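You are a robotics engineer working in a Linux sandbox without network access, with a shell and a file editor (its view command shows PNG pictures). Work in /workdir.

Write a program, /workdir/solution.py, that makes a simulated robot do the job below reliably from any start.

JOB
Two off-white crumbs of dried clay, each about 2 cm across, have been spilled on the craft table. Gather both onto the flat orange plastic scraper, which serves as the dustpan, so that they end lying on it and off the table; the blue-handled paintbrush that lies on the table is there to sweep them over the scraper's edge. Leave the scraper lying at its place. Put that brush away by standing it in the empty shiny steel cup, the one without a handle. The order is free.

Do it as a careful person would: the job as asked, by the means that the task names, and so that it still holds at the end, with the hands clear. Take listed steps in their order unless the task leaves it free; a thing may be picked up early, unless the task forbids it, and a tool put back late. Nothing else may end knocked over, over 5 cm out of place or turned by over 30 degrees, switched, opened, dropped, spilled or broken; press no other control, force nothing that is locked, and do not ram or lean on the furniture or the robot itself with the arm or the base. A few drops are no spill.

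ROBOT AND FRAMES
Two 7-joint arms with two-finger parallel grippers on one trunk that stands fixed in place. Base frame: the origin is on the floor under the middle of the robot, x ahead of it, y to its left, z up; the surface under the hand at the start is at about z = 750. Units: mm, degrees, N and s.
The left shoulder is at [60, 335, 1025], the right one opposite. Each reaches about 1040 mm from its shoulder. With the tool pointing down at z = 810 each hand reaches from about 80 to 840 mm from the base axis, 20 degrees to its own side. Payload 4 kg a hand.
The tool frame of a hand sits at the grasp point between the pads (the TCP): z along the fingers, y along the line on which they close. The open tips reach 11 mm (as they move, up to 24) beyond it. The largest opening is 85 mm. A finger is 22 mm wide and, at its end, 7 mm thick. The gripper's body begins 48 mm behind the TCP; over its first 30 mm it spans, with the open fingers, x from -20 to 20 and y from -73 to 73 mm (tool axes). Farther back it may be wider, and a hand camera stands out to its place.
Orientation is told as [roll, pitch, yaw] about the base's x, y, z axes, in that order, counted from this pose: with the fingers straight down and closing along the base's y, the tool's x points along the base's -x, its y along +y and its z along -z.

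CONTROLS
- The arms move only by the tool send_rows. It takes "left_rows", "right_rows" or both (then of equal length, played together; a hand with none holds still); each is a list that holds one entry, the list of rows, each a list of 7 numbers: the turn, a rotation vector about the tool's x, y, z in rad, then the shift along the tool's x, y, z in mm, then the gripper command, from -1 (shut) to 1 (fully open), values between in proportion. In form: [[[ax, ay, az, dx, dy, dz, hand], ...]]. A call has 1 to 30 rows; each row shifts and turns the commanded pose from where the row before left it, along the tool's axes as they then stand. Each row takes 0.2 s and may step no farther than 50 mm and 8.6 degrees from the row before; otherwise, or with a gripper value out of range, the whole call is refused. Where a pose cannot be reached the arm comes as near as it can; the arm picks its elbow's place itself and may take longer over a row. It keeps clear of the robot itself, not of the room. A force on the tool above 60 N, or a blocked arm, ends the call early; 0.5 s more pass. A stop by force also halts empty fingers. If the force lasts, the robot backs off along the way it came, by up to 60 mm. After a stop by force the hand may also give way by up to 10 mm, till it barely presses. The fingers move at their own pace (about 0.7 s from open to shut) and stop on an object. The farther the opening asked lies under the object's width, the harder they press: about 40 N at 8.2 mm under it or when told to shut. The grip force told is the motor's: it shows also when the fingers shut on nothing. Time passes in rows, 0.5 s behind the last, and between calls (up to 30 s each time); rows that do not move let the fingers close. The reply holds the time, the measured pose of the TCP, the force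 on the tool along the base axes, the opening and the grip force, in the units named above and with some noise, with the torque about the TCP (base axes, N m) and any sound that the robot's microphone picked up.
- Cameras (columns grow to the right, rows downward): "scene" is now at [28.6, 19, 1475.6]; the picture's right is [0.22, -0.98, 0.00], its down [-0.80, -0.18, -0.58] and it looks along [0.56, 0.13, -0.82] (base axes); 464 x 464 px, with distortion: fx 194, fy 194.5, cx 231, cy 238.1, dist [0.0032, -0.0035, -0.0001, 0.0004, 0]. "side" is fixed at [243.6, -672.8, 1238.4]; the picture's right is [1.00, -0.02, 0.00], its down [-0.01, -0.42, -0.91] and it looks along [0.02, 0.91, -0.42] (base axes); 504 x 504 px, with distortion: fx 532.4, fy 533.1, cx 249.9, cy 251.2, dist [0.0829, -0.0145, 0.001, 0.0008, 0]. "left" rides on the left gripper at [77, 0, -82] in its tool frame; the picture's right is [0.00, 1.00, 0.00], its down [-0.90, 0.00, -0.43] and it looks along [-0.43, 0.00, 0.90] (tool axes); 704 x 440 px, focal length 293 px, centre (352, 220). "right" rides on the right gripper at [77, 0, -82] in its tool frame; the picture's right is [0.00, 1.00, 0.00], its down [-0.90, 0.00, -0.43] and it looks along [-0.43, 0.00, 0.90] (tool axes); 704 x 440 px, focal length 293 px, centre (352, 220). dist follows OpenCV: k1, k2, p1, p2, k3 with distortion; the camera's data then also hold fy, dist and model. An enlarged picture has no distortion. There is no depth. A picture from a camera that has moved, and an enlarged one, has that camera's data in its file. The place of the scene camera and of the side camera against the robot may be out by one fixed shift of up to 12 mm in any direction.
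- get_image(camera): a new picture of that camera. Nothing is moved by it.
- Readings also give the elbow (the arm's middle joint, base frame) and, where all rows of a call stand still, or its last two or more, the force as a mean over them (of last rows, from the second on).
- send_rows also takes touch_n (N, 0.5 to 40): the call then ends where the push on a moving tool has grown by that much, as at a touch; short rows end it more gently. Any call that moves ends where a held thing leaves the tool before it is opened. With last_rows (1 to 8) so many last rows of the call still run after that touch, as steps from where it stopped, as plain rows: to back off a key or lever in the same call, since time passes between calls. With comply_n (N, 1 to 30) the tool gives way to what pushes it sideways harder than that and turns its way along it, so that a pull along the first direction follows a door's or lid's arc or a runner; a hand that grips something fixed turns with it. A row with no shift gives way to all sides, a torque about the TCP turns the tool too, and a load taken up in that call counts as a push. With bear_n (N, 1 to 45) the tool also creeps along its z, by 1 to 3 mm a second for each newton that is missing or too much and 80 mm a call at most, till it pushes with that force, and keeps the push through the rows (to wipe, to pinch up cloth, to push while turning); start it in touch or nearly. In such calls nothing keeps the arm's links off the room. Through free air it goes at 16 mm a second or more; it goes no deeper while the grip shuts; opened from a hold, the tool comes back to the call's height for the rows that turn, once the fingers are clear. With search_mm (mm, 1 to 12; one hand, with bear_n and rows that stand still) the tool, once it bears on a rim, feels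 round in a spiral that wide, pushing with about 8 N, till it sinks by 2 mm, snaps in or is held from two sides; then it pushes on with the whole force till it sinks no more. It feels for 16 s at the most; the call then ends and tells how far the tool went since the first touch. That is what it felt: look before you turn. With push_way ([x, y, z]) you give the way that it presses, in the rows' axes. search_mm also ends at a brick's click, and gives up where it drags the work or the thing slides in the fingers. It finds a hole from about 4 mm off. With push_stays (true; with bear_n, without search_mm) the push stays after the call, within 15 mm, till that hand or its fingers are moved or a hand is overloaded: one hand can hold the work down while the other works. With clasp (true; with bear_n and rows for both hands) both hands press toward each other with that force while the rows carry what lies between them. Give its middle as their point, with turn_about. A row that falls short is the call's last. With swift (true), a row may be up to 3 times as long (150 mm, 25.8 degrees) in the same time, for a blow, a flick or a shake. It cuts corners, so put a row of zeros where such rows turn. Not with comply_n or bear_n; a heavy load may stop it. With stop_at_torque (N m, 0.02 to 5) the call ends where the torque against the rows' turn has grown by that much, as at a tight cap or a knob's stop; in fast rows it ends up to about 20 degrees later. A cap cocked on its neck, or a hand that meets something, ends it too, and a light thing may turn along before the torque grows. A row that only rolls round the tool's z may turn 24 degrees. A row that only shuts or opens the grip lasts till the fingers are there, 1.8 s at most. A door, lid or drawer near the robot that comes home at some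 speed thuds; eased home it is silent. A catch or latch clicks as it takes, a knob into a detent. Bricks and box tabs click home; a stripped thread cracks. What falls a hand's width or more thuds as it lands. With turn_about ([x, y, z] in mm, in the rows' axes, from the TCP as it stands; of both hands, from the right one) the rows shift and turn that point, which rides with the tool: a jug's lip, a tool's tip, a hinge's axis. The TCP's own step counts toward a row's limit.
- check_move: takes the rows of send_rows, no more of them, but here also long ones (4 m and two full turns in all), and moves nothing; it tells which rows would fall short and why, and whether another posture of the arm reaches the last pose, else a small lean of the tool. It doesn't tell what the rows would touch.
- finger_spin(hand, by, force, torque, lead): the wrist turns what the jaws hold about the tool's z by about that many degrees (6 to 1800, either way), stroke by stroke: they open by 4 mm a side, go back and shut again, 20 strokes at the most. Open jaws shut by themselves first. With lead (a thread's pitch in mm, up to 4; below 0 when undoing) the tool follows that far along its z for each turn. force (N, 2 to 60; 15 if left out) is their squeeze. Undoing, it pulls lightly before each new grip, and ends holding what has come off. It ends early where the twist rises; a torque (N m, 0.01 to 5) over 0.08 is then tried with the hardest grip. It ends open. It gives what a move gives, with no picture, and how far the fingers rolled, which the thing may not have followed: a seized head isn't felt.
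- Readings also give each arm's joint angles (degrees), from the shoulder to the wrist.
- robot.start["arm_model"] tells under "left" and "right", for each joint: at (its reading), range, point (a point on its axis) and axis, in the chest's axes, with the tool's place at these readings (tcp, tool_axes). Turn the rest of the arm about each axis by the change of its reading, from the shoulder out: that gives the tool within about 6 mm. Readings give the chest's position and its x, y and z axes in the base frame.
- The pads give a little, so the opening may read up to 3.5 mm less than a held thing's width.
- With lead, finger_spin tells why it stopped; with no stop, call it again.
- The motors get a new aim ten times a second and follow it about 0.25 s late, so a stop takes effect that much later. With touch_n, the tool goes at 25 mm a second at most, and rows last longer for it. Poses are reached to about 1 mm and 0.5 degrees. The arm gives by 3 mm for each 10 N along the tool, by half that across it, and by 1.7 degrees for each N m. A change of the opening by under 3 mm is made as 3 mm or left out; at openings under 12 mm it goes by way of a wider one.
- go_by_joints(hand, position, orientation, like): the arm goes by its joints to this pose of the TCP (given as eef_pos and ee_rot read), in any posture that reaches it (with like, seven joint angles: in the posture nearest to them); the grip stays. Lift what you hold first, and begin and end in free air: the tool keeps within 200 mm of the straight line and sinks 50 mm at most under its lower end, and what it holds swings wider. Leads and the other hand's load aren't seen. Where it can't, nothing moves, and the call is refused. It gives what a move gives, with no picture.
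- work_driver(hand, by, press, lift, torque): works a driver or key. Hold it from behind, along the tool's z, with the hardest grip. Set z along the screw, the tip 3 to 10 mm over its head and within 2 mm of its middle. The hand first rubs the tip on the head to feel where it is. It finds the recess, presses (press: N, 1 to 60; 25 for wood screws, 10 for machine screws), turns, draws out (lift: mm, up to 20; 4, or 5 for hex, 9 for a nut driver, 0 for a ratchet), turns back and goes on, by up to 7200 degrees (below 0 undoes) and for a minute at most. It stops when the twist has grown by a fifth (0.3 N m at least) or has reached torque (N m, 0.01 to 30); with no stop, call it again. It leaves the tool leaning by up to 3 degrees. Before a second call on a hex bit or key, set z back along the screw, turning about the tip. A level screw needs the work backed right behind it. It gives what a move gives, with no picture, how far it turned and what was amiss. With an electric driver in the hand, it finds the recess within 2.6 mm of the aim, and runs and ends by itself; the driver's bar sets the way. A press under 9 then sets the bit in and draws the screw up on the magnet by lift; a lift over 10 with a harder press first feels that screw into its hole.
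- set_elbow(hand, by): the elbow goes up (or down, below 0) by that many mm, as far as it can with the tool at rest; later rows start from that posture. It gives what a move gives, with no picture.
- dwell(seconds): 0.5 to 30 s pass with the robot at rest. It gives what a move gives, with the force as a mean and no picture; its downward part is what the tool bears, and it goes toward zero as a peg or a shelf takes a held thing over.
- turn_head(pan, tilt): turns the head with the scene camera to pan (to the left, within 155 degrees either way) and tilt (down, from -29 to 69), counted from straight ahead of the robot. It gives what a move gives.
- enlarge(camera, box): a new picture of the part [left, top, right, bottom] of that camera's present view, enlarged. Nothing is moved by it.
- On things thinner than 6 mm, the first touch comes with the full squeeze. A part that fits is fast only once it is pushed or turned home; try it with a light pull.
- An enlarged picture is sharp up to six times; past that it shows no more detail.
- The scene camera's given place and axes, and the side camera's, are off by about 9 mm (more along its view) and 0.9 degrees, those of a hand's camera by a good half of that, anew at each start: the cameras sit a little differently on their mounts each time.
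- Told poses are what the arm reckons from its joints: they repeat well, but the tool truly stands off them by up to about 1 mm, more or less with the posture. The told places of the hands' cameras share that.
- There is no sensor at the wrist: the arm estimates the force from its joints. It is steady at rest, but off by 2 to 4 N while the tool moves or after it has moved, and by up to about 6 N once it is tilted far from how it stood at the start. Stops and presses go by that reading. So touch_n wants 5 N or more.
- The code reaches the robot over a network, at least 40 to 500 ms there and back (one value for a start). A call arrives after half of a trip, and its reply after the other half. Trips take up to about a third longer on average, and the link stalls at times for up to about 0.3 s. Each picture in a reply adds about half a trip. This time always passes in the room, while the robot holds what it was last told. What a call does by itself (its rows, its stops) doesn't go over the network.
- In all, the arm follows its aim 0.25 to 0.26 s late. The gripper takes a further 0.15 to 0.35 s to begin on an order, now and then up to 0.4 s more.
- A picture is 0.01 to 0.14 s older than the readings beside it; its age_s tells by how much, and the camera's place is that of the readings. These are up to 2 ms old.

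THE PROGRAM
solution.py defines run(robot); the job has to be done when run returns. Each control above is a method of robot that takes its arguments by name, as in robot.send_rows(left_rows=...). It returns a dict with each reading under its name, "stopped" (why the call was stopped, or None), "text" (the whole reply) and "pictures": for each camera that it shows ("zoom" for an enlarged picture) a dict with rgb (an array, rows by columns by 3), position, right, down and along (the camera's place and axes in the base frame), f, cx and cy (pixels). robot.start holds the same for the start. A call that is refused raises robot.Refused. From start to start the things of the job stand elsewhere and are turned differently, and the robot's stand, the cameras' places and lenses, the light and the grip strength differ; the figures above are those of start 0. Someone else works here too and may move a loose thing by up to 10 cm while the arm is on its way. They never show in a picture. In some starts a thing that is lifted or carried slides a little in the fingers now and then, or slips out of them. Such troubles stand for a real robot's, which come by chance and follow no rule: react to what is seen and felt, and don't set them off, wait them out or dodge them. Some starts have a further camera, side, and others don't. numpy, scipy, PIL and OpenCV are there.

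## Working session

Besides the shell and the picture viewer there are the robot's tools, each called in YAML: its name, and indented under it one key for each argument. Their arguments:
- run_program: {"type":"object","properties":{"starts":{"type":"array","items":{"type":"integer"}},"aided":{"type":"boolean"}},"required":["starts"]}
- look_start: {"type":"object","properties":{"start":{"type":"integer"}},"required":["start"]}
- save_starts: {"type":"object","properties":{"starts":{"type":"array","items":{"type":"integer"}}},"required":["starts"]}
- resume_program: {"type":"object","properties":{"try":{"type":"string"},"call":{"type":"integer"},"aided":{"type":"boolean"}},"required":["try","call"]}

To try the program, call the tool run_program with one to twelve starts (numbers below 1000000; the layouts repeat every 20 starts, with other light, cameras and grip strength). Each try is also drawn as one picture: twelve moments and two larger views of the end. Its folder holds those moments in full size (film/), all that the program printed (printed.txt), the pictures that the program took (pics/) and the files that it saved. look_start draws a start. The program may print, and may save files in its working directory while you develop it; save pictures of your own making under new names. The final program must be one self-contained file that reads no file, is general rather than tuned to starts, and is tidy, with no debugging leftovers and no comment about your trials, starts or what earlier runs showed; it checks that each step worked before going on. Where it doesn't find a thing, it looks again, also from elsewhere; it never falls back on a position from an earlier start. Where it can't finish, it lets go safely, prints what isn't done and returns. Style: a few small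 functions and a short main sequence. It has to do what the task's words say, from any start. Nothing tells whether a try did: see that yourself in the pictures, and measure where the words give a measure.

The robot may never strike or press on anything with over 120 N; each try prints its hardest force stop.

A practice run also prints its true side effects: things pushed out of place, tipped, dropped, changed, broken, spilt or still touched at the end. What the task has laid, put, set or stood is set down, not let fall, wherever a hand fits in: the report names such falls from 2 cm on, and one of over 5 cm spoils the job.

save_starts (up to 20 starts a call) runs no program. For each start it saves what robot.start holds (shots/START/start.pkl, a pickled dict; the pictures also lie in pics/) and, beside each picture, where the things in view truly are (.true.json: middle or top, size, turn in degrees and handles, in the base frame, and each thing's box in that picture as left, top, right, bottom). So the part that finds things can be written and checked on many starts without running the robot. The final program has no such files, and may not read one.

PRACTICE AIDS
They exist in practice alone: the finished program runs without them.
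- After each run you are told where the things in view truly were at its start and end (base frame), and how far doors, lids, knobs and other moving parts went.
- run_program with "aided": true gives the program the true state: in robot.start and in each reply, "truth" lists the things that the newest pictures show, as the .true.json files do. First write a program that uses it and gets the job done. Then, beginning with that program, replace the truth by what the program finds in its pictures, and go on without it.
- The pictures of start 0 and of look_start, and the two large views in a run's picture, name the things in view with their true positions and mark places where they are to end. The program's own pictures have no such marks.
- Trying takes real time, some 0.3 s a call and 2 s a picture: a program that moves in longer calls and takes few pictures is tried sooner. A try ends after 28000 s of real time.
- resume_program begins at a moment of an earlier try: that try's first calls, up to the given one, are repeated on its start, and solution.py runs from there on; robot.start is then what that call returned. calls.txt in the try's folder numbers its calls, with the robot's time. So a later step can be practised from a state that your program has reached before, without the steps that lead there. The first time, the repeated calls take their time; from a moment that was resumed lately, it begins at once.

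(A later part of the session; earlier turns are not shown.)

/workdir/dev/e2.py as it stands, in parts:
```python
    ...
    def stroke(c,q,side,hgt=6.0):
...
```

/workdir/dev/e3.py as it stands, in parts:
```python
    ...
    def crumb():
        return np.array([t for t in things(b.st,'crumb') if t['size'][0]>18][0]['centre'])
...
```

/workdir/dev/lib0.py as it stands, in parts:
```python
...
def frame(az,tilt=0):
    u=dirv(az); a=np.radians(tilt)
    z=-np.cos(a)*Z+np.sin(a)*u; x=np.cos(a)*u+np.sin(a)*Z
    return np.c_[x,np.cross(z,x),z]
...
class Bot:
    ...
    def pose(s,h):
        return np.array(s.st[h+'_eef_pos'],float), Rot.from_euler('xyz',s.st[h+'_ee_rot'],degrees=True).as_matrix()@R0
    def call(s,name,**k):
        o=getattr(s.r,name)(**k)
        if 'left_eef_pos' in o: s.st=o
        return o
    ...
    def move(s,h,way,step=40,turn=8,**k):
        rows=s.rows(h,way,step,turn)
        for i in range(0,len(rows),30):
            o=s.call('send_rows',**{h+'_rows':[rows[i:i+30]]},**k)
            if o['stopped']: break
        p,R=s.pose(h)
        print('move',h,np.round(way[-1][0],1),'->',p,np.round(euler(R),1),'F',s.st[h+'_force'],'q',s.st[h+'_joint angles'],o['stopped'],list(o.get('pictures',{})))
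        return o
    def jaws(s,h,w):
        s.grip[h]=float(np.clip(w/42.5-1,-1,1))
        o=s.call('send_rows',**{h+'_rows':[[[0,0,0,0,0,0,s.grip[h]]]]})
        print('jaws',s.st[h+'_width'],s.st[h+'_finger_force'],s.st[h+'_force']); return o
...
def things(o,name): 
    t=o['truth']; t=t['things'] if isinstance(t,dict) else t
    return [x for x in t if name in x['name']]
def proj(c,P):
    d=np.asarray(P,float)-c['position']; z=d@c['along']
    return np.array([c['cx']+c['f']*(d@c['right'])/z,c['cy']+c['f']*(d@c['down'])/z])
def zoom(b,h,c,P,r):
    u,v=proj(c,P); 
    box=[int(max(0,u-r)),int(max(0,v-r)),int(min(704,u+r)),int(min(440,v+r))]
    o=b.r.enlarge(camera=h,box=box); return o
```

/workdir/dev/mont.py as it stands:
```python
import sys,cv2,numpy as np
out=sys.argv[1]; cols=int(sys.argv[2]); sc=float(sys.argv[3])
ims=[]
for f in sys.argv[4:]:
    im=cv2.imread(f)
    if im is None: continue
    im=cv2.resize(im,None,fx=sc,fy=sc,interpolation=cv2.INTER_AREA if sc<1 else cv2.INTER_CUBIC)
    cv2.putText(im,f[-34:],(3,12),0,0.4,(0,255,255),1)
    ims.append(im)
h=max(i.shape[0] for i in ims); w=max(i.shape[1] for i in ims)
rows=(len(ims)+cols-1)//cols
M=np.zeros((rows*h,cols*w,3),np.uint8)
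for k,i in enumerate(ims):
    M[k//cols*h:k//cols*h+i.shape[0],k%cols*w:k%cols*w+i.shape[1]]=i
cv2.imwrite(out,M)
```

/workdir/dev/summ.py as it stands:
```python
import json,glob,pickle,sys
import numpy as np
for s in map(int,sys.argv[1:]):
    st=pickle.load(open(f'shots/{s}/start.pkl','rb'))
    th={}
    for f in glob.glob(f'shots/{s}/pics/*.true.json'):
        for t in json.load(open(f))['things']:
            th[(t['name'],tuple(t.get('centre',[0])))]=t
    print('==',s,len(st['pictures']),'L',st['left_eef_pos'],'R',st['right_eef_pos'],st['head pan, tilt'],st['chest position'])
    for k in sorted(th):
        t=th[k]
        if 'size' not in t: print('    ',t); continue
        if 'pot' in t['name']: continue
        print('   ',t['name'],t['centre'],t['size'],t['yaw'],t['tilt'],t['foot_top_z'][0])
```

resume_program:
  try: "006_start0"
  call: 53
  aided: true

```text
start 0: the program ran to its end; ended at 94 s after 16 calls; force stops 0; side effects: blue brush is still touched; scraper is still touched; picture: runs/008_start0/film.png
truly, at the start (base frame, mm): blue paintbrush middle [463.0, 31.0, 754.0], turned -80.0 degrees; clay crumb middle [350.0, 45.0, 757.0], turned -141.0 degrees; orange plastic scraper middle [351.0, -141.0, 751.0], turned 57.0 degrees; clay crumb middle [344.0, 93.0, 756.0], turned -99.0 degrees; steel tool cup middle [475.0, 196.0, 795.0], turned -116.0 degrees; clay berry pot middle [663.0, -228.0, 775.0], turned 170.0 degrees; checked drying tray middle [660.0, -240.0, 754.0], turned 90.0 degrees; clay pebble pot middle [669.0, -284.0, 775.0], turned 130.0 degrees
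truly, at the end (base frame, mm): blue paintbrush middle [274.0, -102.0, 773.0], turned -33.0 degrees; clay crumb middle [340.0, -131.0, 757.0], turned 174.0 degrees; orange plastic scraper middle [351.0, -142.0, 751.0], turned 57.0 degrees; clay crumb middle [344.0, 93.0, 756.0], turned -99.0 degrees; checked drying tray middle [660.0, -240.0, 754.0], turned 90.0 degrees; clay pebble pot middle [669.0, -284.0, 775.0], turned 130.0 degrees; white tile middle [738.0, 22.0, 755.0], turned 93.0 degrees; clay flower pot middle [675.0, -340.0, 775.0], turned 90.0 degrees; black saucepan middle [805.0, -21.0, 817.0], turned -36.0 degrees; crumpled tissue middle [682.0, 176.0, 760.0]; unpainted puppy figurine middle [638.0, -450.0, 776.0], turned 100.0 degrees
start d 15.1 lat 12.3 z 9 tilt 144 yaw 130 br 769.0 F [1.0, -0.7, -1.3]
[{'name': 'blue paintbrush', 'centre': [249.0, -139.0, 772.0], 'size': [175.0, 9.0, 8.0], 'yaw': -33.0, 'tilt': 18, 'foot_top_z': [750.0, 794.0]}]
-14 d 15.1 lat 12.3 z 9 tilt 144 yaw 130 br 752.0 F [1.3, -1.1, -0.3]
-11 d 15.6 lat 11.5 z 9 tilt 144 yaw 127 br 751.0 F [0.2, -1.9, -1.5]
-8 d 18.7 lat 12.3 z 9 tilt 145 yaw 131 br 751.0 F [-0.8, -2.2, -1.9]
-5 d 27.0 lat 14.2 z 7 tilt 125 yaw -169 br 751.0 F [0.3, -1.1, -2.5]
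-2 d 27.0 lat 14.2 z 7 tilt 127 yaw -173 br 751.0 F [-0.2, -0.4, -1.1]
1 d 29.3 lat 14.4 z 7 tilt 128 yaw -176 br 751.0 F [0.6, -2.0, -0.8]
4 d 32.0 lat 13.8 z 7 tilt 128 yaw -176 br 751.0 F [0.4, -1.2, -0.8]
7 d 35.6 lat 13.8 z 7 tilt 127 yaw -177 br 751.0 F [-0.5, -1.5, -0.2]
10 d 37.0 lat 13.5 z 7 tilt 128 yaw -178 br 751.0 F [0.1, -1.0, -0.3]
13 d 41.5 lat 14.0 z 7 tilt 127 yaw -178 br 751.0 F [-1.0, -1.6, -0.9]
16 d 43.7 lat 14.3 z 7 tilt 127 yaw 180 br 752.0 F [0.3, -2.1, -1.1]
19 d 47.3 lat 14.3 z 7 tilt 127 yaw 178 br 750.0 F [-0.4, -2.5, -0.5]
22 d 49.5 lat 14.5 z 7 tilt 128 yaw 173 br 752.0 F [0.6, -1.2, -0.9]
25 d 51.7 lat 14.8 z 7 tilt 127 yaw 174 br 751.0 F [1.4, -2.6, -0.1]
```

```bash
cd /workdir
cat > dev/cams.py <<'E'
import pickle,numpy as np
from scipy.spatial.transform import Rotation as Rot
R0=np.diag([-1.,1,-1]); np.set_printoptions(precision=3,suppress=True,linewidth=200)
for s in range(20):
    st=pickle.load(open(f'shots/{s}/start.pkl','rb')); out=[]
    for h in('left','right'):
        c=st['pictures'][h]; R=Rot.from_euler('xyz',st[h+'_ee_rot'],degrees=True).as_matrix()@R0
        out.append((np.round(R.T@(c['position']-st[h+'_eef_pos']),1),R.T@c['along'],c['f'],c['cx'],c['cy'],c['rgb'].shape[:2],c.get('dist')))
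    c=st['pictures']['scene']
    print(s,*out[0],'|',*out[1][:3],out[1][-1],'|',c['f'],c['rgb'].shape[:2],c.get('model'))
E
python3 dev/cams.py
```

```text
0 [ 77.9  -0.5 -82.1] [-0.43   0.     0.903] 293.4 352.0 220.0 (440, 704) None | [ 77.    0.6 -82.7] [-0.43   0.001  0.903] 293.4 None | 194.0 (464, 464) radial
1 [ 76.2  -0.6 -82. ] [-0.431  0.     0.902] 293.4 352.0 220.0 (440, 704) None | [ 77.7   0.  -82.9] [-0.431 -0.001  0.902] 293.4 None | 188.0 (464, 464) radial
2 [ 75.8  -0.3 -82. ] [-0.429 -0.     0.903] 293.4 352.0 220.0 (440, 704) None | [ 77.3  -0.5 -83. ] [-0.429 -0.     0.903] 293.4 None | 186.3 (464, 464) radial
3 [ 76.8  -1.2 -81.8] [-0.43  -0.001  0.903] 293.4 352.0 220.0 (440, 704) None | [ 77.2   0.  -83.3] [-0.431 -0.001  0.903] 293.4 None | 215.8 (464, 464) radial
4 [ 77.3   0.8 -81.8] [-0.43   0.     0.903] 293.4 352.0 220.0 (440, 704) None | [ 76.3  -0.3 -83. ] [-0.429 -0.001  0.903] 293.4 None | 205.4 (464, 464) radial
5 [ 76.9  -1.1 -81.5] [-0.43   0.     0.903] 293.4 352.0 220.0 (440, 704) None | [ 77.3   0.6 -82.8] [-0.431 -0.     0.903] 293.4 None | 247.5 (464, 464) radial
6 [ 75.3  -0.2 -82. ] [-0.43  -0.     0.903] 293.4 352.0 220.0 (440, 704) None | [ 77.2  -0.7 -83.7] [-0.43  -0.     0.903] 293.4 None | 188.6 (464, 464) radial
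7 [ 75.8   1.1 -82. ] [-0.43   0.002  0.903] 293.4 352.0 220.0 (440, 704) None | [ 76.9  -1.  -83.3] [-0.431  0.002  0.902] 293.4 None | 227.7 (464, 464) radial
8 [ 77.6  -0.3 -81.2] [-0.43   0.     0.903] 293.4 352.0 220.0 (440, 704) None | [ 77.4  -0.5 -83. ] [-0.43   0.     0.903] 293.4 None | 191.5 (464, 464) radial
9 [ 76.2  -0.5 -81.9] [-0.432 -0.001  0.902] 293.4 352.0 220.0 (440, 704) None | [ 77.4  -0.3 -82.8] [-0.431 -0.001  0.902] 293.4 None | 229.2 (464, 464) radial
10 [ 78.2  -0.8 -81.8] [-0.431  0.001  0.903] 293.4 352.0 220.0 (440, 704) None | [ 77.    0.8 -83.5] [-0.431  0.002  0.903] 293.4 None | 248.6 (464, 464) radial
11 [ 75.8   0.6 -82.2] [-0.429 -0.001  0.903] 293.4 352.0 220.0 (440, 704) None | [ 76.8  -0.8 -83.2] [-0.429  0.     0.904] 293.4 None | 196.0 (464, 464) radial
12 [ 76.    0.8 -82. ] [-0.43   0.001  0.903] 293.4 352.0 220.0 (440, 704) None | [ 76.8  -0.6 -82.8] [-0.43   0.     0.903] 293.4 None | 187.9 (464, 464) radial
13 [ 75.8   0.6 -82.3] [-0.431 -0.001  0.903] 293.4 352.0 220.0 (440, 704) None | [ 77.2  -0.7 -83. ] [-0.432 -0.     0.902] 293.4 None | 221.1 (464, 464) radial
14 [ 76.1   0.5 -82.1] [-0.429 -0.001  0.903] 293.4 352.0 220.0 (440, 704) None | [ 76.9  -0.6 -82.9] [-0.431 -0.001  0.902] 293.4 None | 187.7 (464, 464) radial
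15 [ 77.8   0.2 -81.8] [-0.431  0.     0.902] 293.4 352.0 220.0 (440, 704) None | [ 76.7   0.6 -82.9] [-0.431 -0.001  0.902] 293.4 None | 186.2 (464, 464) radial
16 [ 75.3  -1.1 -77.6] [-0.43  -0.     0.903] 293.4 352.0 220.0 (440, 704) None | [ 77.2   0.3 -82.9] [-0.429  0.001  0.903] 293.4 None | 202.8 (464, 464) radial
17 [ 75.7  -0.7 -82. ] [-0.431 -0.     0.903] 293.4 352.0 220.0 (440, 704) None | [ 77.7  -0.5 -83.4] [-0.43  -0.001  0.903] 293.4 None | 185.9 (464, 464) radial
18 [ 76.1  -0.6 -81.9] [-0.431  0.     0.902] 293.4 352.0 220.0 (440, 704) None | [ 77.5  -0.2 -83. ] [-0.43   0.     0.903] 293.4 None | 200.0 (464, 464) radial
19 [ 76.3  -0.7 -81.7] [-0.429  0.001  0.903] 293.4 352.0 220.0 (440, 704) None | [ 77.4  -0.2 -82.9] [-0.431  0.001  0.903] 293.4 None | 209.2 (464, 464) radial
```

```bash
cd /workdir; cat > dev/t1.py <<'E'
import cv2,numpy as np
rows=[]
for s in (1,2,5,8,9,12):
    im=cv2.imread(f'shots/{s}/pics/000_left.png')[250:370,170:530]
    im=np.clip((im/255.)**0.55*255,0,255).astype(np.uint8)
    rows.append(cv2.resize(im,None,fx=2.2,fy=2.2,interpolation=cv2.INTER_CUBIC))
cv2.imwrite('dev/m1.png',np.hstack([np.vstack(rows[:3]),np.vstack(rows[3:])]))
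E
python3 dev/t1.py
```

```text
(no output)
```

View /workdir/dev/m1.png

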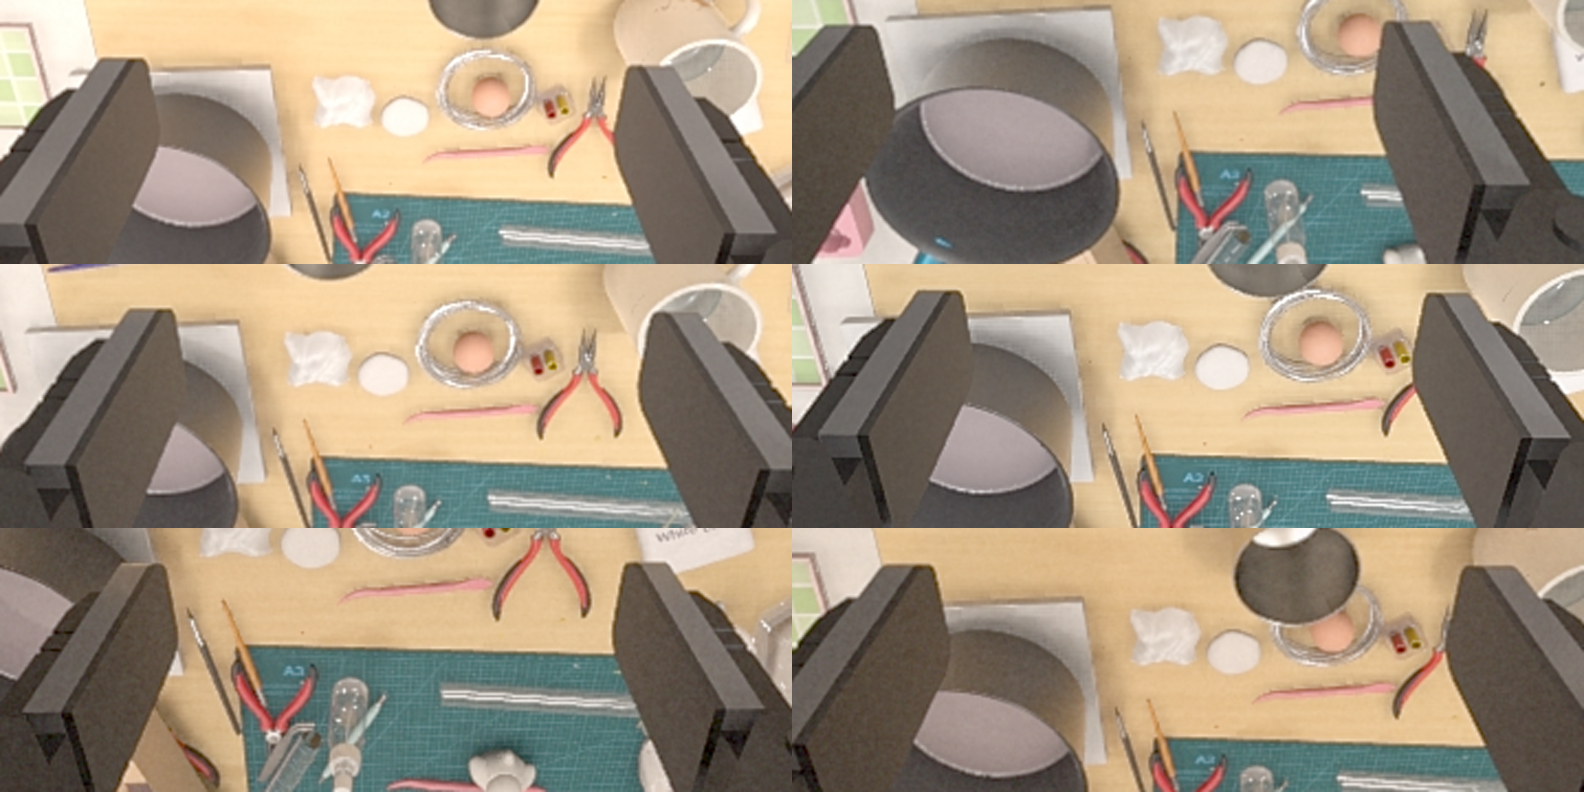

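```bash
cd /workdir; cat > dev/e6.py <<'E'
def run(robot):
    b=Bot(robot); st=robot.start
    sc=things(st,'scraper')[0]
    b.move('left',[([400,330,1050],None)])
    b.jaws('right',8)
    b.move('right',[([350,-250,950],None)])
    c=b.call('get_image',camera='side')['pictures']['side']
    print(c['position'],c['along'],c['right'])
    b.move('right',[([330,-100,900],None)])
    for az in(180,90):
        b.move('right',[([330,-100,900],frame(az))])
        u,v=proj(c,[330,-100,990]); o=robot.enlarge(camera='side',box=[int(u-130),int(max(0,v-130)),int(u+130),int(v+130)])
        pickle.dump((b.pose('right'),o['pictures']['zoom']),open(f'hand{az}.pkl','wb'))
    b.jaws('right',85)
    P=np.array(sc['centre'])
    b.move('right',[([450,-100,960],frame(90)),([450,-100,960],frame(10)),(P+[-90,0,150],frame(0,15))])
    c=b.call('get_image',camera='right')['pictures']['right']
    b.move('right',[(P+[-30,0,200],frame(0,0))])
    c=b.call('get_image',camera='right')['pictures']['right']
    o=zoom(b,'right',c,P,60)
    pickle.dump((o['truth'],o['pictures']['zoom']),open('scr.pkl','wb'))
E
cat dev/lib0.py dev/e6.py > solution.py
```

```text
(no output)
```

run_program:
  starts: [16]
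  aided: true

```text
start 16: the program ran to its end; ended at 19 s after 15 calls; force stops 0; side effects: none; picture: runs/009_start16/film.png
truly, at the start (base frame, mm): blue paintbrush middle [390.0, 1.0, 754.0], turned 105.0 degrees; clay crumb middle [553.0, -270.0, 757.0], turned -112.0 degrees; orange plastic scraper middle [559.0, -65.0, 751.0], turned 171.0 degrees; clay crumb middle [250.0, -142.0, 756.0], turned -167.0 degrees; steel tool cup middle [485.0, 56.0, 795.0], turned 56.0 degrees; clay berry pot middle [663.0, -328.0, 775.0], turned 170.0 degrees; clay pebble pot middle [669.0, -384.0, 775.0], turned 130.0 degrees; checked drying tray middle [660.0, -340.0, 754.0], turned 90.0 degrees; clay flower pot middle [675.0, -440.0, 775.0], turned 90.0 degrees; peach clay ball middle [662.0, 211.0, 765.0]; patterned mug middle [570.0, 364.0, 797.0], turned 150.0 degrees; unpainted puppy figurine middle [638.0, -550.0, 776.0], turned 100.0 degrees; black saucepan middle [805.0, -121.0, 817.0], turned -36.0 degrees; crumpled tissue middle [682.0, 76.0, 760.0]; small wire coil middle [664.0, 208.0, 755.0], turned 90.0 degrees; white clay disc middle [698.0, 133.0, 754.0]
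truly, at the end (base frame, mm): blue paintbrush middle [390.0, 1.0, 754.0], turned 105.0 degrees; clay crumb middle [553.0, -270.0, 757.0], turned -112.0 degrees; orange plastic scraper middle [559.0, -65.0, 751.0], turned 171.0 degrees; clay crumb middle [250.0, -142.0, 756.0], turned -167.0 degrees; steel tool cup middle [485.0, 56.0, 795.0], turned 56.0 degrees; crumpled tissue middle [682.0, 76.0, 760.0]; black saucepan middle [805.0, -121.0, 817.0], turned -36.0 degrees; white tile middle [738.0, -78.0, 755.0], turned 93.0 degrees; patterned mug middle [570.0, 364.0, 797.0], turned 150.0 degrees; white clay disc middle [698.0, 133.0, 754.0]; clay berry pot middle [663.0, -328.0, 775.0], turned 170.0 degrees; peach clay ball middle [662.0, 211.0, 765.0]; small wire coil middle [664.0, 208.0, 755.0], turned 90.0 degrees; checked drying tray middle [660.0, -340.0, 754.0], turned 90.0 degrees; pink needle tool middle [350.0, 549.0, 753.0], turned 90.0 degrees; orange paintbrush middle [808.0, 71.0, 755.0], turned -168.0 degrees
move left [ 400  330 1050] -> [ 400.1  329.3 1049.6] [-0.1 -0.1 -0.1] F [-1.1, -0.2, -0.8] q [-32.2, 7.3, -36.0, 99.6, 4.4, 74.5, 175.2] None []
jaws 7.7 0.0 [-0.3, 0.3, 0.7]
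move right [ 350 -250  950] -> [ 349.1 -250.5  949.8] [-0.2 -0.2  0. ] F [0.6, 1.3, 2.5] q [-46.8, 27.7, -84.5, 118.2, 31.7, 62.7, 127.3] None []
[ 928.3 -585.6 1076.4] [-0.7139  0.6624 -0.2273] [0.6801 0.7331 0.    ]
move right [ 330 -100  900] -> [ 331.1 -100.7  900.6] [ 0.  -0.1  0. ] F [0.7, 0.3, -0.1] q [-5.6, 33.2, -65.8, 114.5, 36.8, 56.5, 101.5] None []
move right [ 330 -100  900] -> [330.5 -99.3 900.8] [ 0.  -0.1  0. ] F [0.8, 0.3, -0.1] q [-5.3, 33.2, -65.7, 114.4, 36.8, 56.5, 101.3] None []
move right [ 330 -100  900] -> [329.6 -99.9 898.6] [ -0.5  -0.1 -89.8] F [1.1, 1.1, -0.8] q [9.4, 23.2, -40.3, 114.7, 19.3, 49.2, 29.9] None []
jaws 85.1 0.0 [1.5, -0.2, 0.8]
move right [469. -65. 901.] -> [469.2 -64.7 902.2] [-1.000e-01  1.520e+01 -1.798e+02] F [0.1, -0.6, 0.0] q [31.2, 26.2, -10.5, 104.5, 22.5, 39.9, -56.0] None []
move right [529. -65. 951.] -> [527.8 -65.  950.6] [  0.    0.3 179.8] F [0.6, 2.1, 0.2] q [25.4, 35.4, -7.2, 75.0, 4.6, 69.6, -33.1] None []
```

```bash
cd /workdir; P=runs/009_start16/pics; ls $P/*.png | tail -6; python3 dev/mont.py dev/m1.png 2 1.1 $(ls $P/*_zoom.png | head -2) $(ls $P/*_right.png | tail -2)
```

```text
runs/009_start16/pics/005_side.png
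runs/009_start16/pics/008_zoom.png
runs/009_start16/pics/011_zoom.png
runs/009_start16/pics/015_right.png
runs/009_start16/pics/017_right.png
runs/009_start16/pics/018_zoom.png
```

View /workdir/dev/m1.png

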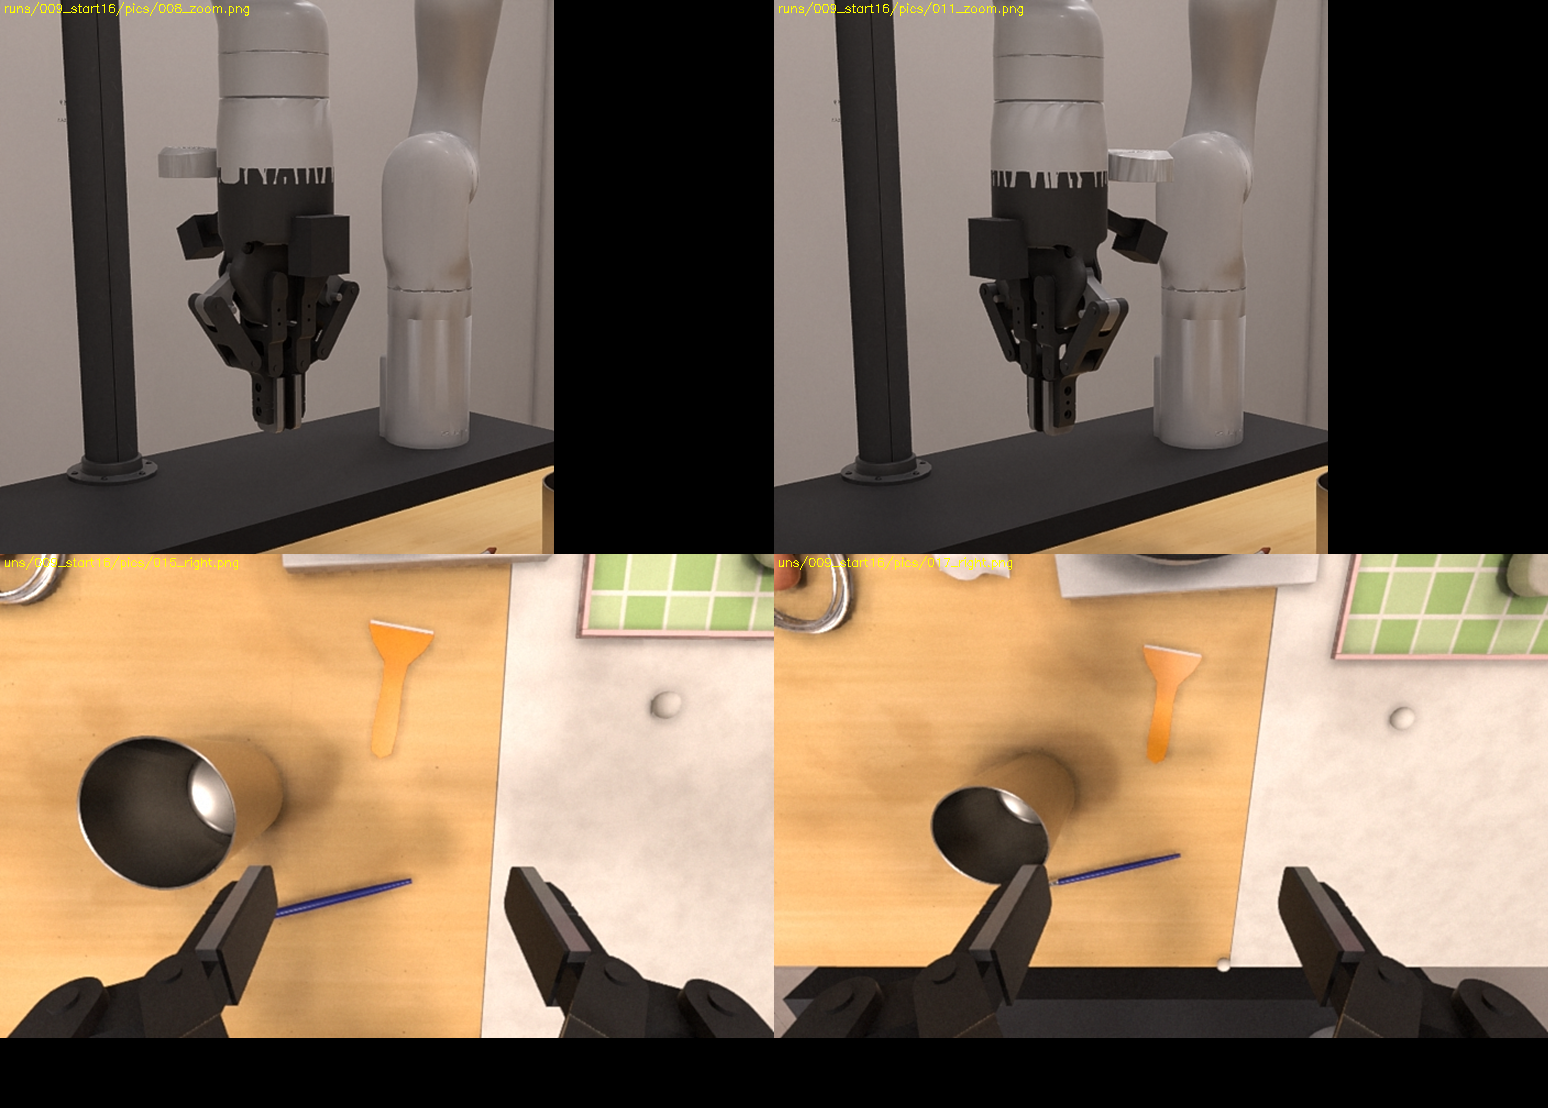

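```bash
cd /workdir
cat > dev/t2.py <<'E'
import cv2,numpy as np,json
np.set_printoptions(precision=1,suppress=True,linewidth=200)
im=cv2.imread('runs/002_start0/pics/003_zoom.png').astype(np.float32); c={k:np.array(v) for k,v in json.load(open('runs/002_start0/pics/003_zoom.json')).items()}
sat=(im[...,2]-im[...,0])/(im[...,2]+im[...,0])
m=(sat>0.5).astype(np.uint8); m[:,600:]=0
m=cv2.morphologyEx(m,cv2.MORPH_CLOSE,np.ones((13,13),np.uint8)) if 0 else m
cs=max(cv2.findContours(m,0,1)[0],key=len)
P=cv2.approxPolyDP(cs,1.5,True)[:,0].astype(float)
d=c['along']+np.outer((P[:,0]-c['cx'])/c['f'],c['right'])+np.outer((P[:,1]-c['cy'])/c['f'],c['down'])
W=c['position']+d*((752-c['position'][2])/d[:,2])[:,None]
a=np.radians(57); u=np.array([np.cos(a),np.sin(a)]); v=np.array([-u[1],u[0]])
Q=np.c_[(W[:,:2]-[351,-141])@u+48.5,(W[:,:2]-[351,-141])@v]; print(Q.tolist().__len__()); print(Q.T)
E
python3 dev/t2.py
```

```text
19
[[  6.7   6.7   8.5   8.1   7.8   6.7  10.8  18.6  32.9  46.6  80.1  99.2 103.9  99.4  81.9  46.7  32.3  20.5  10.6]
 [ 26.2  25.6  25.5 -20.3 -21.5 -21.9 -21.5 -17.7  -6.8  -5.6  -8.2  -6.8   1.3   8.7  10.9   9.2  11.   21.2  26.3]]
```

```bash
cd /workdir; cat > dev/a_base.py <<'E'
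"""Sweep two clay crumbs onto the scraper with the paintbrush, then stand the brush in the cup.

One hand sweeps with the side of the brush's head and looks through its own camera after every
stroke. The other hand pins the scraper while a crumb goes over its edge. Lengths are in mm.
"""
import cv2
import numpy as np
from scipy.optimize import least_squares
from scipy.sparse import csr_matrix
from scipy.sparse.csgraph import dijkstra
from scipy.spatial.transform import Rotation

TABLE = 750.0
UP = np.array([0.0, 0.0, 1.0])
TOOL_DOWN = np.diag([-1.0, 1.0, -1.0])
TRAVEL_Z = TABLE + 190
WRIST_BACK = 309.5
FINGER_END = 24.0


class Trouble(Exception):
    """A step did not work out."""


# ---------------------------------------------------------------- geometry

def wrap(degrees):
    return (degrees + 180.0) % 360.0 - 180.0


def bearing(vector):
    return np.degrees(np.arctan2(vector[..., 1], vector[..., 0]))


def way(degrees):
    angle = np.radians(degrees)
    return np.stack([np.cos(angle), np.sin(angle), np.zeros_like(angle)], axis=-1)


def at_height(point, z):
    return np.array([point[0], point[1], z])


def gap(a, b):
    return np.linalg.norm(np.asarray(a)[..., :2] - np.asarray(b)[..., :2], axis=-1)


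def turn(axis, degrees):
    return Rotation.from_rotvec(np.multiply.outer(np.radians(degrees), axis)).as_matrix()


def attitude(heading, tilt=0.0):
    """Tool axes with the camera's side toward heading and the fingers tilted that way."""
    return turn(UP, heading + 180.0) @ turn([0, 1, 0], tilt) @ TOOL_DOWN


# ---------------------------------------------------------------- pictures

class View:
    """A picture with its camera's place, corrected by what is known of the camera's mount."""

    def __init__(self, picture, mount):
        self.rgb = picture["rgb"]
        self.axes = np.stack([picture[k] for k in ("right", "down", "along")], axis=1)
        self.position = picture["position"] + self.axes @ mount[:3]
        self.axes = self.axes @ turn(UP, mount[3])
        self.focal = picture["f"]
        self.centre = np.array([picture["cx"], picture["cy"]]) - 0.5

    def pixel(self, points):
        local = (points - self.position) @ self.axes
        return self.centre + self.focal * local[..., :2] / np.maximum(local[..., 2:], 1.0)

    def point(self, pixels, z):
        slope = (np.asarray(pixels, float) - self.centre) / self.focal
        ray = slope @ self.axes[:, :2].T + self.axes[:, 2]
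        return self.position + ray * (z - self.position[2]) / ray[..., 2:]


# ---------------------------------------------------------------- arms

class Arm:
    """One arm: keeps its commanded pose and turns paths of poses into rows."""

    def __init__(self, robot, name):
        self.robot, self.name = robot, name
        self.side = 1 if name == "left" else -1
        self.shoulder = np.array([60.0, 335.0 * self.side, 1025.0])
        self.reply = robot.start
        self.position, self.axes = self.measured()
        self.grip = 1.0
        self.mount = np.zeros(4)

    def reading(self, key):
        return np.array(self.reply[f"{self.name}_{key}"], float)

    def measured(self):
        rotation = Rotation.from_euler("xyz", self.reading("ee_rot"), degrees=True)
        return self.reading("eef_pos"), rotation.as_matrix() @ TOOL_DOWN

    def twist(self, position, axes):
        """How far the camera's side is turned from pointing away from the shoulder."""
        wrist = position - WRIST_BACK * axes[..., 2]
        return wrap(bearing(axes[..., 0]) - bearing(wrist - self.shoulder))

    def swing(self, position, axes):
        """The turn about the vertical that reaches a pose without passing the wrist's stop."""
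        joint = -self.side * self.reading("joint angles")[6]
        now = joint + wrap(self.twist(self.position, self.axes) - joint)
        wanted = self.twist(position, axes) - now
        return wanted + wrap(bearing(axes[:, 0]) - bearing(self.axes[:, 0]) - wanted)

    def glide(self, position, axes, swing):
        """Poses on a straight line to a pose, with the hand turning by swing about the vertical."""
        tilt = Rotation.from_matrix(self.axes.T @ turn(UP, -swing) @ axes).as_rotvec()
        parts = np.linspace(0, 1, 2 + int(abs(swing) / 32))[1:]
        return [(self.position + part * (position - self.position),
                 turn(UP, part * swing) @ self.axes @ Rotation.from_rotvec(part * tilt).as_matrix())
                for part in parts]

    def rows(self, path, step=45.0, degrees=8.2):
        rows, position, axes = [], self.position, self.axes
        for goal, goal_axes in path:
            spin = Rotation.from_matrix(axes.T @ goal_axes).as_rotvec()
            count = int(np.ceil(max(np.linalg.norm(goal - position) / step,
                                    np.degrees(np.linalg.norm(spin)) / degrees, 1e-3)))
            for _ in range(count):
                shift = axes.T @ (goal - position) / count
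                rows.append([float(v) for v in (*spin / count, *shift, self.grip)])
                axes = axes @ Rotation.from_rotvec(spin / count).as_matrix()
            position = goal
        return rows

    def send(self, rows, **options):
        self.reply = self.robot.send_rows(**{f"{self.name}_rows": [rows]}, **options)
        return self.reply["stopped"]

    def follow(self, path, step=45.0, **options):
        """Runs along a path of poses; tells why it was stopped, if it was."""
        rows, stopped = self.rows(path, step), None
        while rows and not stopped:
            stopped, rows = self.send(rows[:30], **options), rows[30:]
        goal, goal_axes = path[-1]
        position, axes = self.measured()
        miss = Rotation.from_matrix(axes.T @ goal_axes)
        if stopped or np.linalg.norm(goal - position) > 3 or miss.magnitude() > 0.03:
            self.position, self.axes = position, axes
            return stopped or "fell short"
        self.position = 0.7 * goal + 0.3 * position
        self.axes = axes @ Rotation.from_rotvec(0.7 * miss.as_rotvec()).as_matrix()
        return None

    def shift(self, by, step=45.0, **options):
        return self.follow([(self.position + by, self.axes)], step, **options)

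    def jaws(self, width):
        self.grip = float(np.clip(width / 42.5 - 1, -1, 1))
        self.send([[0.0] * 6 + [self.grip]])

    def picture(self):
        return self.robot.get_image(camera=self.name)["pictures"][self.name]

    def look(self):
        return View(self.picture(), self.mount)
E
cat > dev/e7.py <<'E'
import pickle
def run(robot):
    arms=[Arm(robot,n) for n in('left','right')]
    data=[]
    def go(a,p,R): 
        p=np.array(p,float); s=a.follow(a.glide(p,R,a.swing(p,R)))
        if s: print('STOP',a.name,p,s)
    def snap(a,tag):
        o=robot.get_image(camera=a.name); data.append(dict(hand=a.name,tag=tag,pic=o['pictures'][a.name],truth=o['truth'],pose=a.measured(),width=float(a.reading('width'))))
    for a in arms:
        go(a,[420,470*a.side,1020],attitude(-90*a.side)); snap(a,'survey')
    for a in arms:
        for y in(250,30):
            go(a,[420,y*a.side,1020],attitude(-90*a.side)); snap(a,'survey')
        T={}
        for d in data:
            for t in d['truth']: T[t['name'],str(t.get('size'))]=t
        for k,t in T.items():
            P=np.array(t['centre'])
            if k[0] in('clay crumb','orange plastic scraper') and gap(P,a.shoulder)<690:
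                for rel in (-70,50):
                    az=bearing(P-a.shoulder)+rel; p=at_height(P-way(az)*50,890)
                    if gap(p,a.shoulder)<240 or gap(p,a.shoulder)>690: continue
                    go(a,p,attitude(az,6)); snap(a,'close')
                    if k[0]=='clay crumb': break
        a.shift(UP*100)
        go(a,[300,560*a.side,1060],attitude(-90*a.side))
    pickle.dump(data,open('data.pkl','wb'))
E
cat dev/a_base.py dev/e7.py > solution.py
```

```text
(no output)
```

run_program:
  starts: [1,2,5,9,10,16]
  aided: true

```text
start 1: the program ran to its end; ended at 54 s after 32 calls; force stops 0; side effects: none; picture: runs/010_start1/film.png
truly, at the start (base frame, mm): blue paintbrush middle [482.0, -93.0, 754.0], turned 81.0 degrees; clay crumb middle [327.0, 33.0, 757.0], turned -106.0 degrees; orange plastic scraper middle [318.0, -196.0, 751.0], turned 87.0 degrees; clay crumb middle [376.0, -63.0, 756.0], turned 173.0 degrees; steel tool cup middle [509.0, 185.0, 795.0], turned 128.0 degrees; clay berry pot middle [663.0, -328.0, 775.0], turned 170.0 degrees; checked drying tray middle [660.0, -340.0, 754.0], turned 90.0 degrees; clay pebble pot middle [669.0, -384.0, 775.0], turned 130.0 degrees
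truly, at the end (base frame, mm): blue paintbrush middle [482.0, -93.0, 754.0], turned 81.0 degrees; clay crumb middle [327.0, 33.0, 757.0], turned -106.0 degrees; orange plastic scraper middle [318.0, -196.0, 751.0], turned 87.0 degrees; clay crumb middle [376.0, -63.0, 756.0], turned 173.0 degrees; steel tool cup middle [509.0, 185.0, 795.0], turned 128.0 degrees; pink needle tool middle [350.0, 549.0, 753.0], turned 90.0 degrees; clear clay press plate middle [568.0, 525.0, 767.0], turned 98.0 degrees; patterned mug middle [570.0, 364.0, 797.0], turned 150.0 degrees; unpainted puppy figurine middle [638.0, -550.0, 776.0], turned 100.0 degrees

start 2: the program ran to its end; ended at 46 s after 28 calls; force stops 0; side effects: none; picture: runs/010_start2/film.png
truly, at the start (base frame, mm): blue paintbrush middle [576.0, 43.0, 754.0], turned 101.0 degrees; clay crumb middle [309.0, 91.0, 757.0], turned 108.0 degrees; orange plastic scraper middle [380.0, -281.0, 751.0], turned -41.0 degrees; clay crumb middle [351.0, 143.0, 756.0], turned -150.0 degrees; steel tool cup middle [505.0, 199.0, 795.0], turned -3.0 degrees; clay berry pot middle [663.0, -228.0, 775.0], turned 170.0 degrees; checked drying tray middle [660.0, -240.0, 754.0], turned 90.0 degrees; clay pebble pot middle [669.0, -284.0, 775.0], turned 130.0 degrees; patterned mug middle [570.0, 464.0, 797.0], turned 150.0 degrees
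truly, at the end (base frame, mm): blue paintbrush middle [576.0, 43.0, 754.0], turned 101.0 degrees; clay crumb middle [309.0, 91.0, 757.0], turned 108.0 degrees; orange plastic scraper middle [380.0, -281.0, 751.0], turned -41.0 degrees; clay crumb middle [351.0, 143.0, 756.0], turned -150.0 degrees; steel tool cup middle [505.0, 199.0, 795.0], turned -3.0 degrees; pink needle tool middle [350.0, 649.0, 753.0], turned 90.0 degrees; patterned mug middle [570.0, 464.0, 797.0], turned 150.0 degrees; clear clay press plate middle [568.0, 625.0, 767.0], turned 98.0 degrees; grey work tile middle [600.0, -600.0, 753.0], turned 85.0 degrees

start 5: the program ran to its end; ended at 64 s after 32 calls; force stops 0; side effects: none; picture: runs/010_start5/film.png
truly, at the start (base frame, mm): blue paintbrush middle [279.0, 219.0, 754.0], turned 120.0 degrees; clay crumb middle [392.0, 72.0, 757.0], turned -134.0 degrees; orange plastic scraper middle [344.0, -42.0, 751.0], turned 161.0 degrees; clay crumb middle [297.0, -143.0, 756.0], turned -104.0 degrees; steel tool cup middle [415.0, 193.0, 795.0], turned 90.0 degrees; patterned mug middle [520.0, 463.0, 797.0], turned 150.0 degrees; peach clay ball middle [612.0, 310.0, 765.0]; small wire coil middle [614.0, 308.0, 755.0], turned 90.0 degrees; yellow clay punch middle [623.0, 378.0, 763.0], turned 90.0 degrees; red clay punch middle [628.0, 366.0, 763.0], turned 90.0 degrees; small clear box middle [625.0, 372.0, 759.0], turned 125.0 degrees; white clay disc middle [648.0, 233.0, 754.0]; crumpled tissue middle [632.0, 176.0, 760.0]; short pink modelling tool middle [694.0, 312.0, 754.0], turned 96.0 degrees; long-nose pliers handle middle [674.0, 393.0, 755.0], turned to -0.0 degrees (shut 0.0, open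 14.0); long-nose pliers middle [658.0, 430.0, 755.0], turned 2.0 degrees
truly, at the end (base frame, mm): blue paintbrush middle [279.0, 219.0, 754.0], turned 120.0 degrees; clay crumb middle [392.0, 72.0, 757.0], turned -134.0 degrees; orange plastic scraper middle [344.0, -42.0, 751.0], turned 161.0 degrees; clay crumb middle [297.0, -143.0, 756.0], turned -104.0 degrees; steel tool cup middle [415.0, 193.0, 795.0], turned 90.0 degrees; pink needle tool middle [300.0, 649.0, 753.0], turned 90.0 degrees; patterned mug middle [520.0, 463.0, 797.0], turned 150.0 degrees; clear clay press plate middle [518.0, 625.0, 767.0], turned 98.0 degrees; grey work tile middle [550.0, -600.0, 753.0], turned 85.0 degrees; unpainted puppy figurine middle [588.0, -450.0, 776.0], turned 100.0 degrees
truly, parts that move: long-nose pliers handle turns from 0 (shut) to 14 (open) degrees: -0 at the start, -0 to -0 on the way, -0 at the end

start 9: the program ran to its end; ended at 59 s after 32 calls; force stops 0; side effects: none; picture: runs/010_start9/film.png
truly, at the start (base frame, mm): blue paintbrush middle [501.0, 82.0, 754.0], turned 118.0 degrees; clay crumb middle [559.0, -24.0, 757.0], turned 49.0 degrees; orange plastic scraper middle [344.0, 122.0, 751.0], turned 137.0 degrees; clay crumb middle [493.0, -54.0, 756.0], turned 172.0 degrees; steel tool cup middle [529.0, 253.0, 795.0], turned -117.0 degrees; clay berry pot middle [663.0, -228.0, 775.0], turned 170.0 degrees; peach clay ball middle [662.0, 310.0, 765.0]; checked drying tray middle [660.0, -240.0, 754.0], turned 90.0 degrees; patterned mug middle [570.0, 463.0, 797.0], turned 150.0 degrees; crumpled tissue middle [682.0, 176.0, 760.0]; clay pebble pot middle [669.0, -284.0, 775.0], turned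 130.0 degrees; small wire coil middle [664.0, 308.0, 755.0], turned 90.0 degrees; white clay disc middle [698.0, 233.0, 754.0]; black saucepan middle [805.0, -21.0, 817.0], turned -36.0 degrees
truly, at the end (base frame, mm): blue paintbrush middle [501.0, 82.0, 754.0], turned 118.0 degrees; clay crumb middle [559.0, -24.0, 757.0], turned 49.0 degrees; orange plastic scraper middle [344.0, 122.0, 751.0], turned 137.0 degrees; clay crumb middle [493.0, -54.0, 756.0], turned 172.0 degrees; steel tool cup middle [529.0, 253.0, 795.0], turned -117.0 degrees; pink needle tool middle [350.0, 649.0, 753.0], turned 90.0 degrees; patterned mug middle [570.0, 463.0, 797.0], turned 150.0 degrees; clear clay press plate middle [568.0, 625.0, 767.0], turned 98.0 degrees; grey work tile middle [600.0, -600.0, 753.0], turned 85.0 degrees
truly, parts that move: long-nose pliers handle turns from 0 (shut) to 14 (open) degrees: -0 at the start, -0 to -0 on the way, -0 at the end

start 10: the program ran to its end; ended at 62 s after 28 calls; force stops 0; side effects: none; picture: runs/010_start10/film.png
truly, at the start (base frame, mm): blue paintbrush middle [432.0, -364.0, 754.0], turned -72.0 degrees; clay crumb middle [360.0, 106.0, 757.0], turned -122.0 degrees; orange plastic scraper middle [272.0, -129.0, 751.0], turned -104.0 degrees; clay crumb middle [288.0, -354.0, 756.0], turned -15.0 degrees; steel tool cup middle [488.0, 199.0, 795.0], turned -123.0 degrees; clay berry pot middle [613.0, -328.0, 775.0], turned 170.0 degrees; clay pebble pot middle [619.0, -384.0, 775.0], turned 130.0 degrees; checked drying tray middle [610.0, -340.0, 754.0], turned 90.0 degrees; clay flower pot middle [625.0, -440.0, 775.0], turned 90.0 degrees; unpainted puppy figurine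 middle [588.0, -550.0, 776.0], turned 100.0 degrees
truly, at the end (base frame, mm): blue paintbrush middle [432.0, -364.0, 754.0], turned -72.0 degrees; clay crumb middle [360.0, 106.0, 757.0], turned -122.0 degrees; orange plastic scraper middle [272.0, -129.0, 751.0], turned -104.0 degrees; clay crumb middle [288.0, -354.0, 756.0], turned -15.0 degrees; steel tool cup middle [488.0, 199.0, 795.0], turned -123.0 degrees; pink needle tool middle [300.0, 549.0, 753.0], turned 90.0 degrees; clear clay press plate middle [518.0, 525.0, 767.0], turned 98.0 degrees; unpainted puppy figurine middle [588.0, -550.0, 776.0], turned 100.0 degrees; patterned mug middle [520.0, 364.0, 797.0], turned 150.0 degrees; grey work tile middle [550.0, -700.0, 753.0], turned 85.0 degrees; clay flower pot middle [625.0, -440.0, 775.0], turned 90.0 degrees
STOP right [311.53338094 118.28767011 890.        ] fell short
STOP right [ 226.9925616  -107.22087034  890.        ] fell short

start 16: the program ran to its end; ended at 53 s after 30 calls; force stops 0; side effects: none; picture: runs/010_start16/film.png
truly, at the start (base frame, mm): blue paintbrush middle [390.0, 1.0, 754.0], turned 105.0 degrees; clay crumb middle [553.0, -270.0, 757.0], turned -112.0 degrees; orange plastic scraper middle [559.0, -65.0, 751.0], turned 171.0 degrees; clay crumb middle [250.0, -142.0, 756.0], turned -167.0 degrees; steel tool cup middle [485.0, 56.0, 795.0], turned 56.0 degrees; clay berry pot middle [663.0, -328.0, 775.0], turned 170.0 degrees; clay pebble pot middle [669.0, -384.0, 775.0], turned 130.0 degrees; checked drying tray middle [660.0, -340.0, 754.0], turned 90.0 degrees; clay flower pot middle [675.0, -440.0, 775.0], turned 90.0 degrees; peach clay ball middle [662.0,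 211.0, 765.0]; patterned mug middle [570.0, 364.0, 797.0], turned 150.0 degrees; unpainted puppy figurine middle [638.0, -550.0, 776.0], turned 100.0 degrees; black saucepan middle [805.0, -121.0, 817.0], turned -36.0 degrees; crumpled tissue middle [682.0, 76.0, 760.0]; small wire coil middle [664.0, 208.0, 755.0], turned 90.0 degrees; white clay disc middle [698.0, 133.0, 754.0]
truly, at the end (base frame, mm): blue paintbrush middle [390.0, 1.0, 754.0], turned 105.0 degrees; clay crumb middle [553.0, -270.0, 757.0], turned -112.0 degrees; orange plastic scraper middle [559.0, -65.0, 751.0], turned 171.0 degrees; clay crumb middle [250.0, -142.0, 756.0], turned -167.0 degrees; steel tool cup middle [485.0, 56.0, 795.0], turned 56.0 degrees; pink needle tool middle [350.0, 549.0, 753.0], turned 90.0 degrees; clear clay press plate middle [568.0, 525.0, 767.0], turned 98.0 degrees; patterned mug middle [570.0, 364.0, 797.0], turned 150.0 degrees; unpainted puppy figurine middle [638.0, -550.0, 776.0], turned 100.0 degrees
truly, parts that move: round-nose pliers handle turns from 0 (shut) to 17 (open) degrees: -0 at the start, -0 to -0 on the way, -0 at the end
```

```bash
cd /workdir; ls runs/010_start16; cat > dev/common.py <<'E'
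import glob,pickle,sys,os,json
exec(''.join(open(f).read() for f in sorted(glob.glob('/workdir/dev/[a-d]_*.py'))))
np.set_printoptions(precision=1,suppress=True,linewidth=200)
def datasets(pat='runs/*/data.pkl'):
    for f in sorted(glob.glob('/workdir/'+pat)):
        yield f.split('/')[-2],pickle.load(open(f,'rb'))
def truths(data):
    T={}
    for d in data:
        for t in d['truth']: T[t['name']+(str(int(t['size'][0])) if t['name']=='clay crumb' else '')]=t
    return T
E
cat > dev/t3.py <<'E'
exec(open('dev/common.py').read())
ims=[]
for n,data in datasets():
    if n[-2:] not in('10','16','t5'): continue
    row=[]
    for d in [d for d in data if d['tag']=='survey'][2:]:
        v=View(d['pic'],np.zeros(4))
        X,Y=np.meshgrid(np.arange(740,140,-1.5),np.arange(500,-520,-1.5),indexing='ij')
        px=v.pixel(np.dstack([X,Y,X*0+750])).astype(np.float32)
        o=cv2.remap(v.rgb,px[...,0],px[...,1],cv2.INTER_LINEAR)
        c=int((500-v.position[1])/1.5); s=1 if d['hand']=='left' else -1
        o=np.pad(o,((0,0),(300,300),(0,0)))
        row.append(o[:,c+300-220:c+300+70] if s>0 else o[:,c+300-70:c+300+220])
    ims.append(np.hstack(row))
cv2.imwrite('dev/m1.png',np.vstack(ims)[...,::-1])
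E
python3 dev/t3.py
```

```text
calls.txt
data.pkl
film
film.png
pics
printed.txt
solution.py
```

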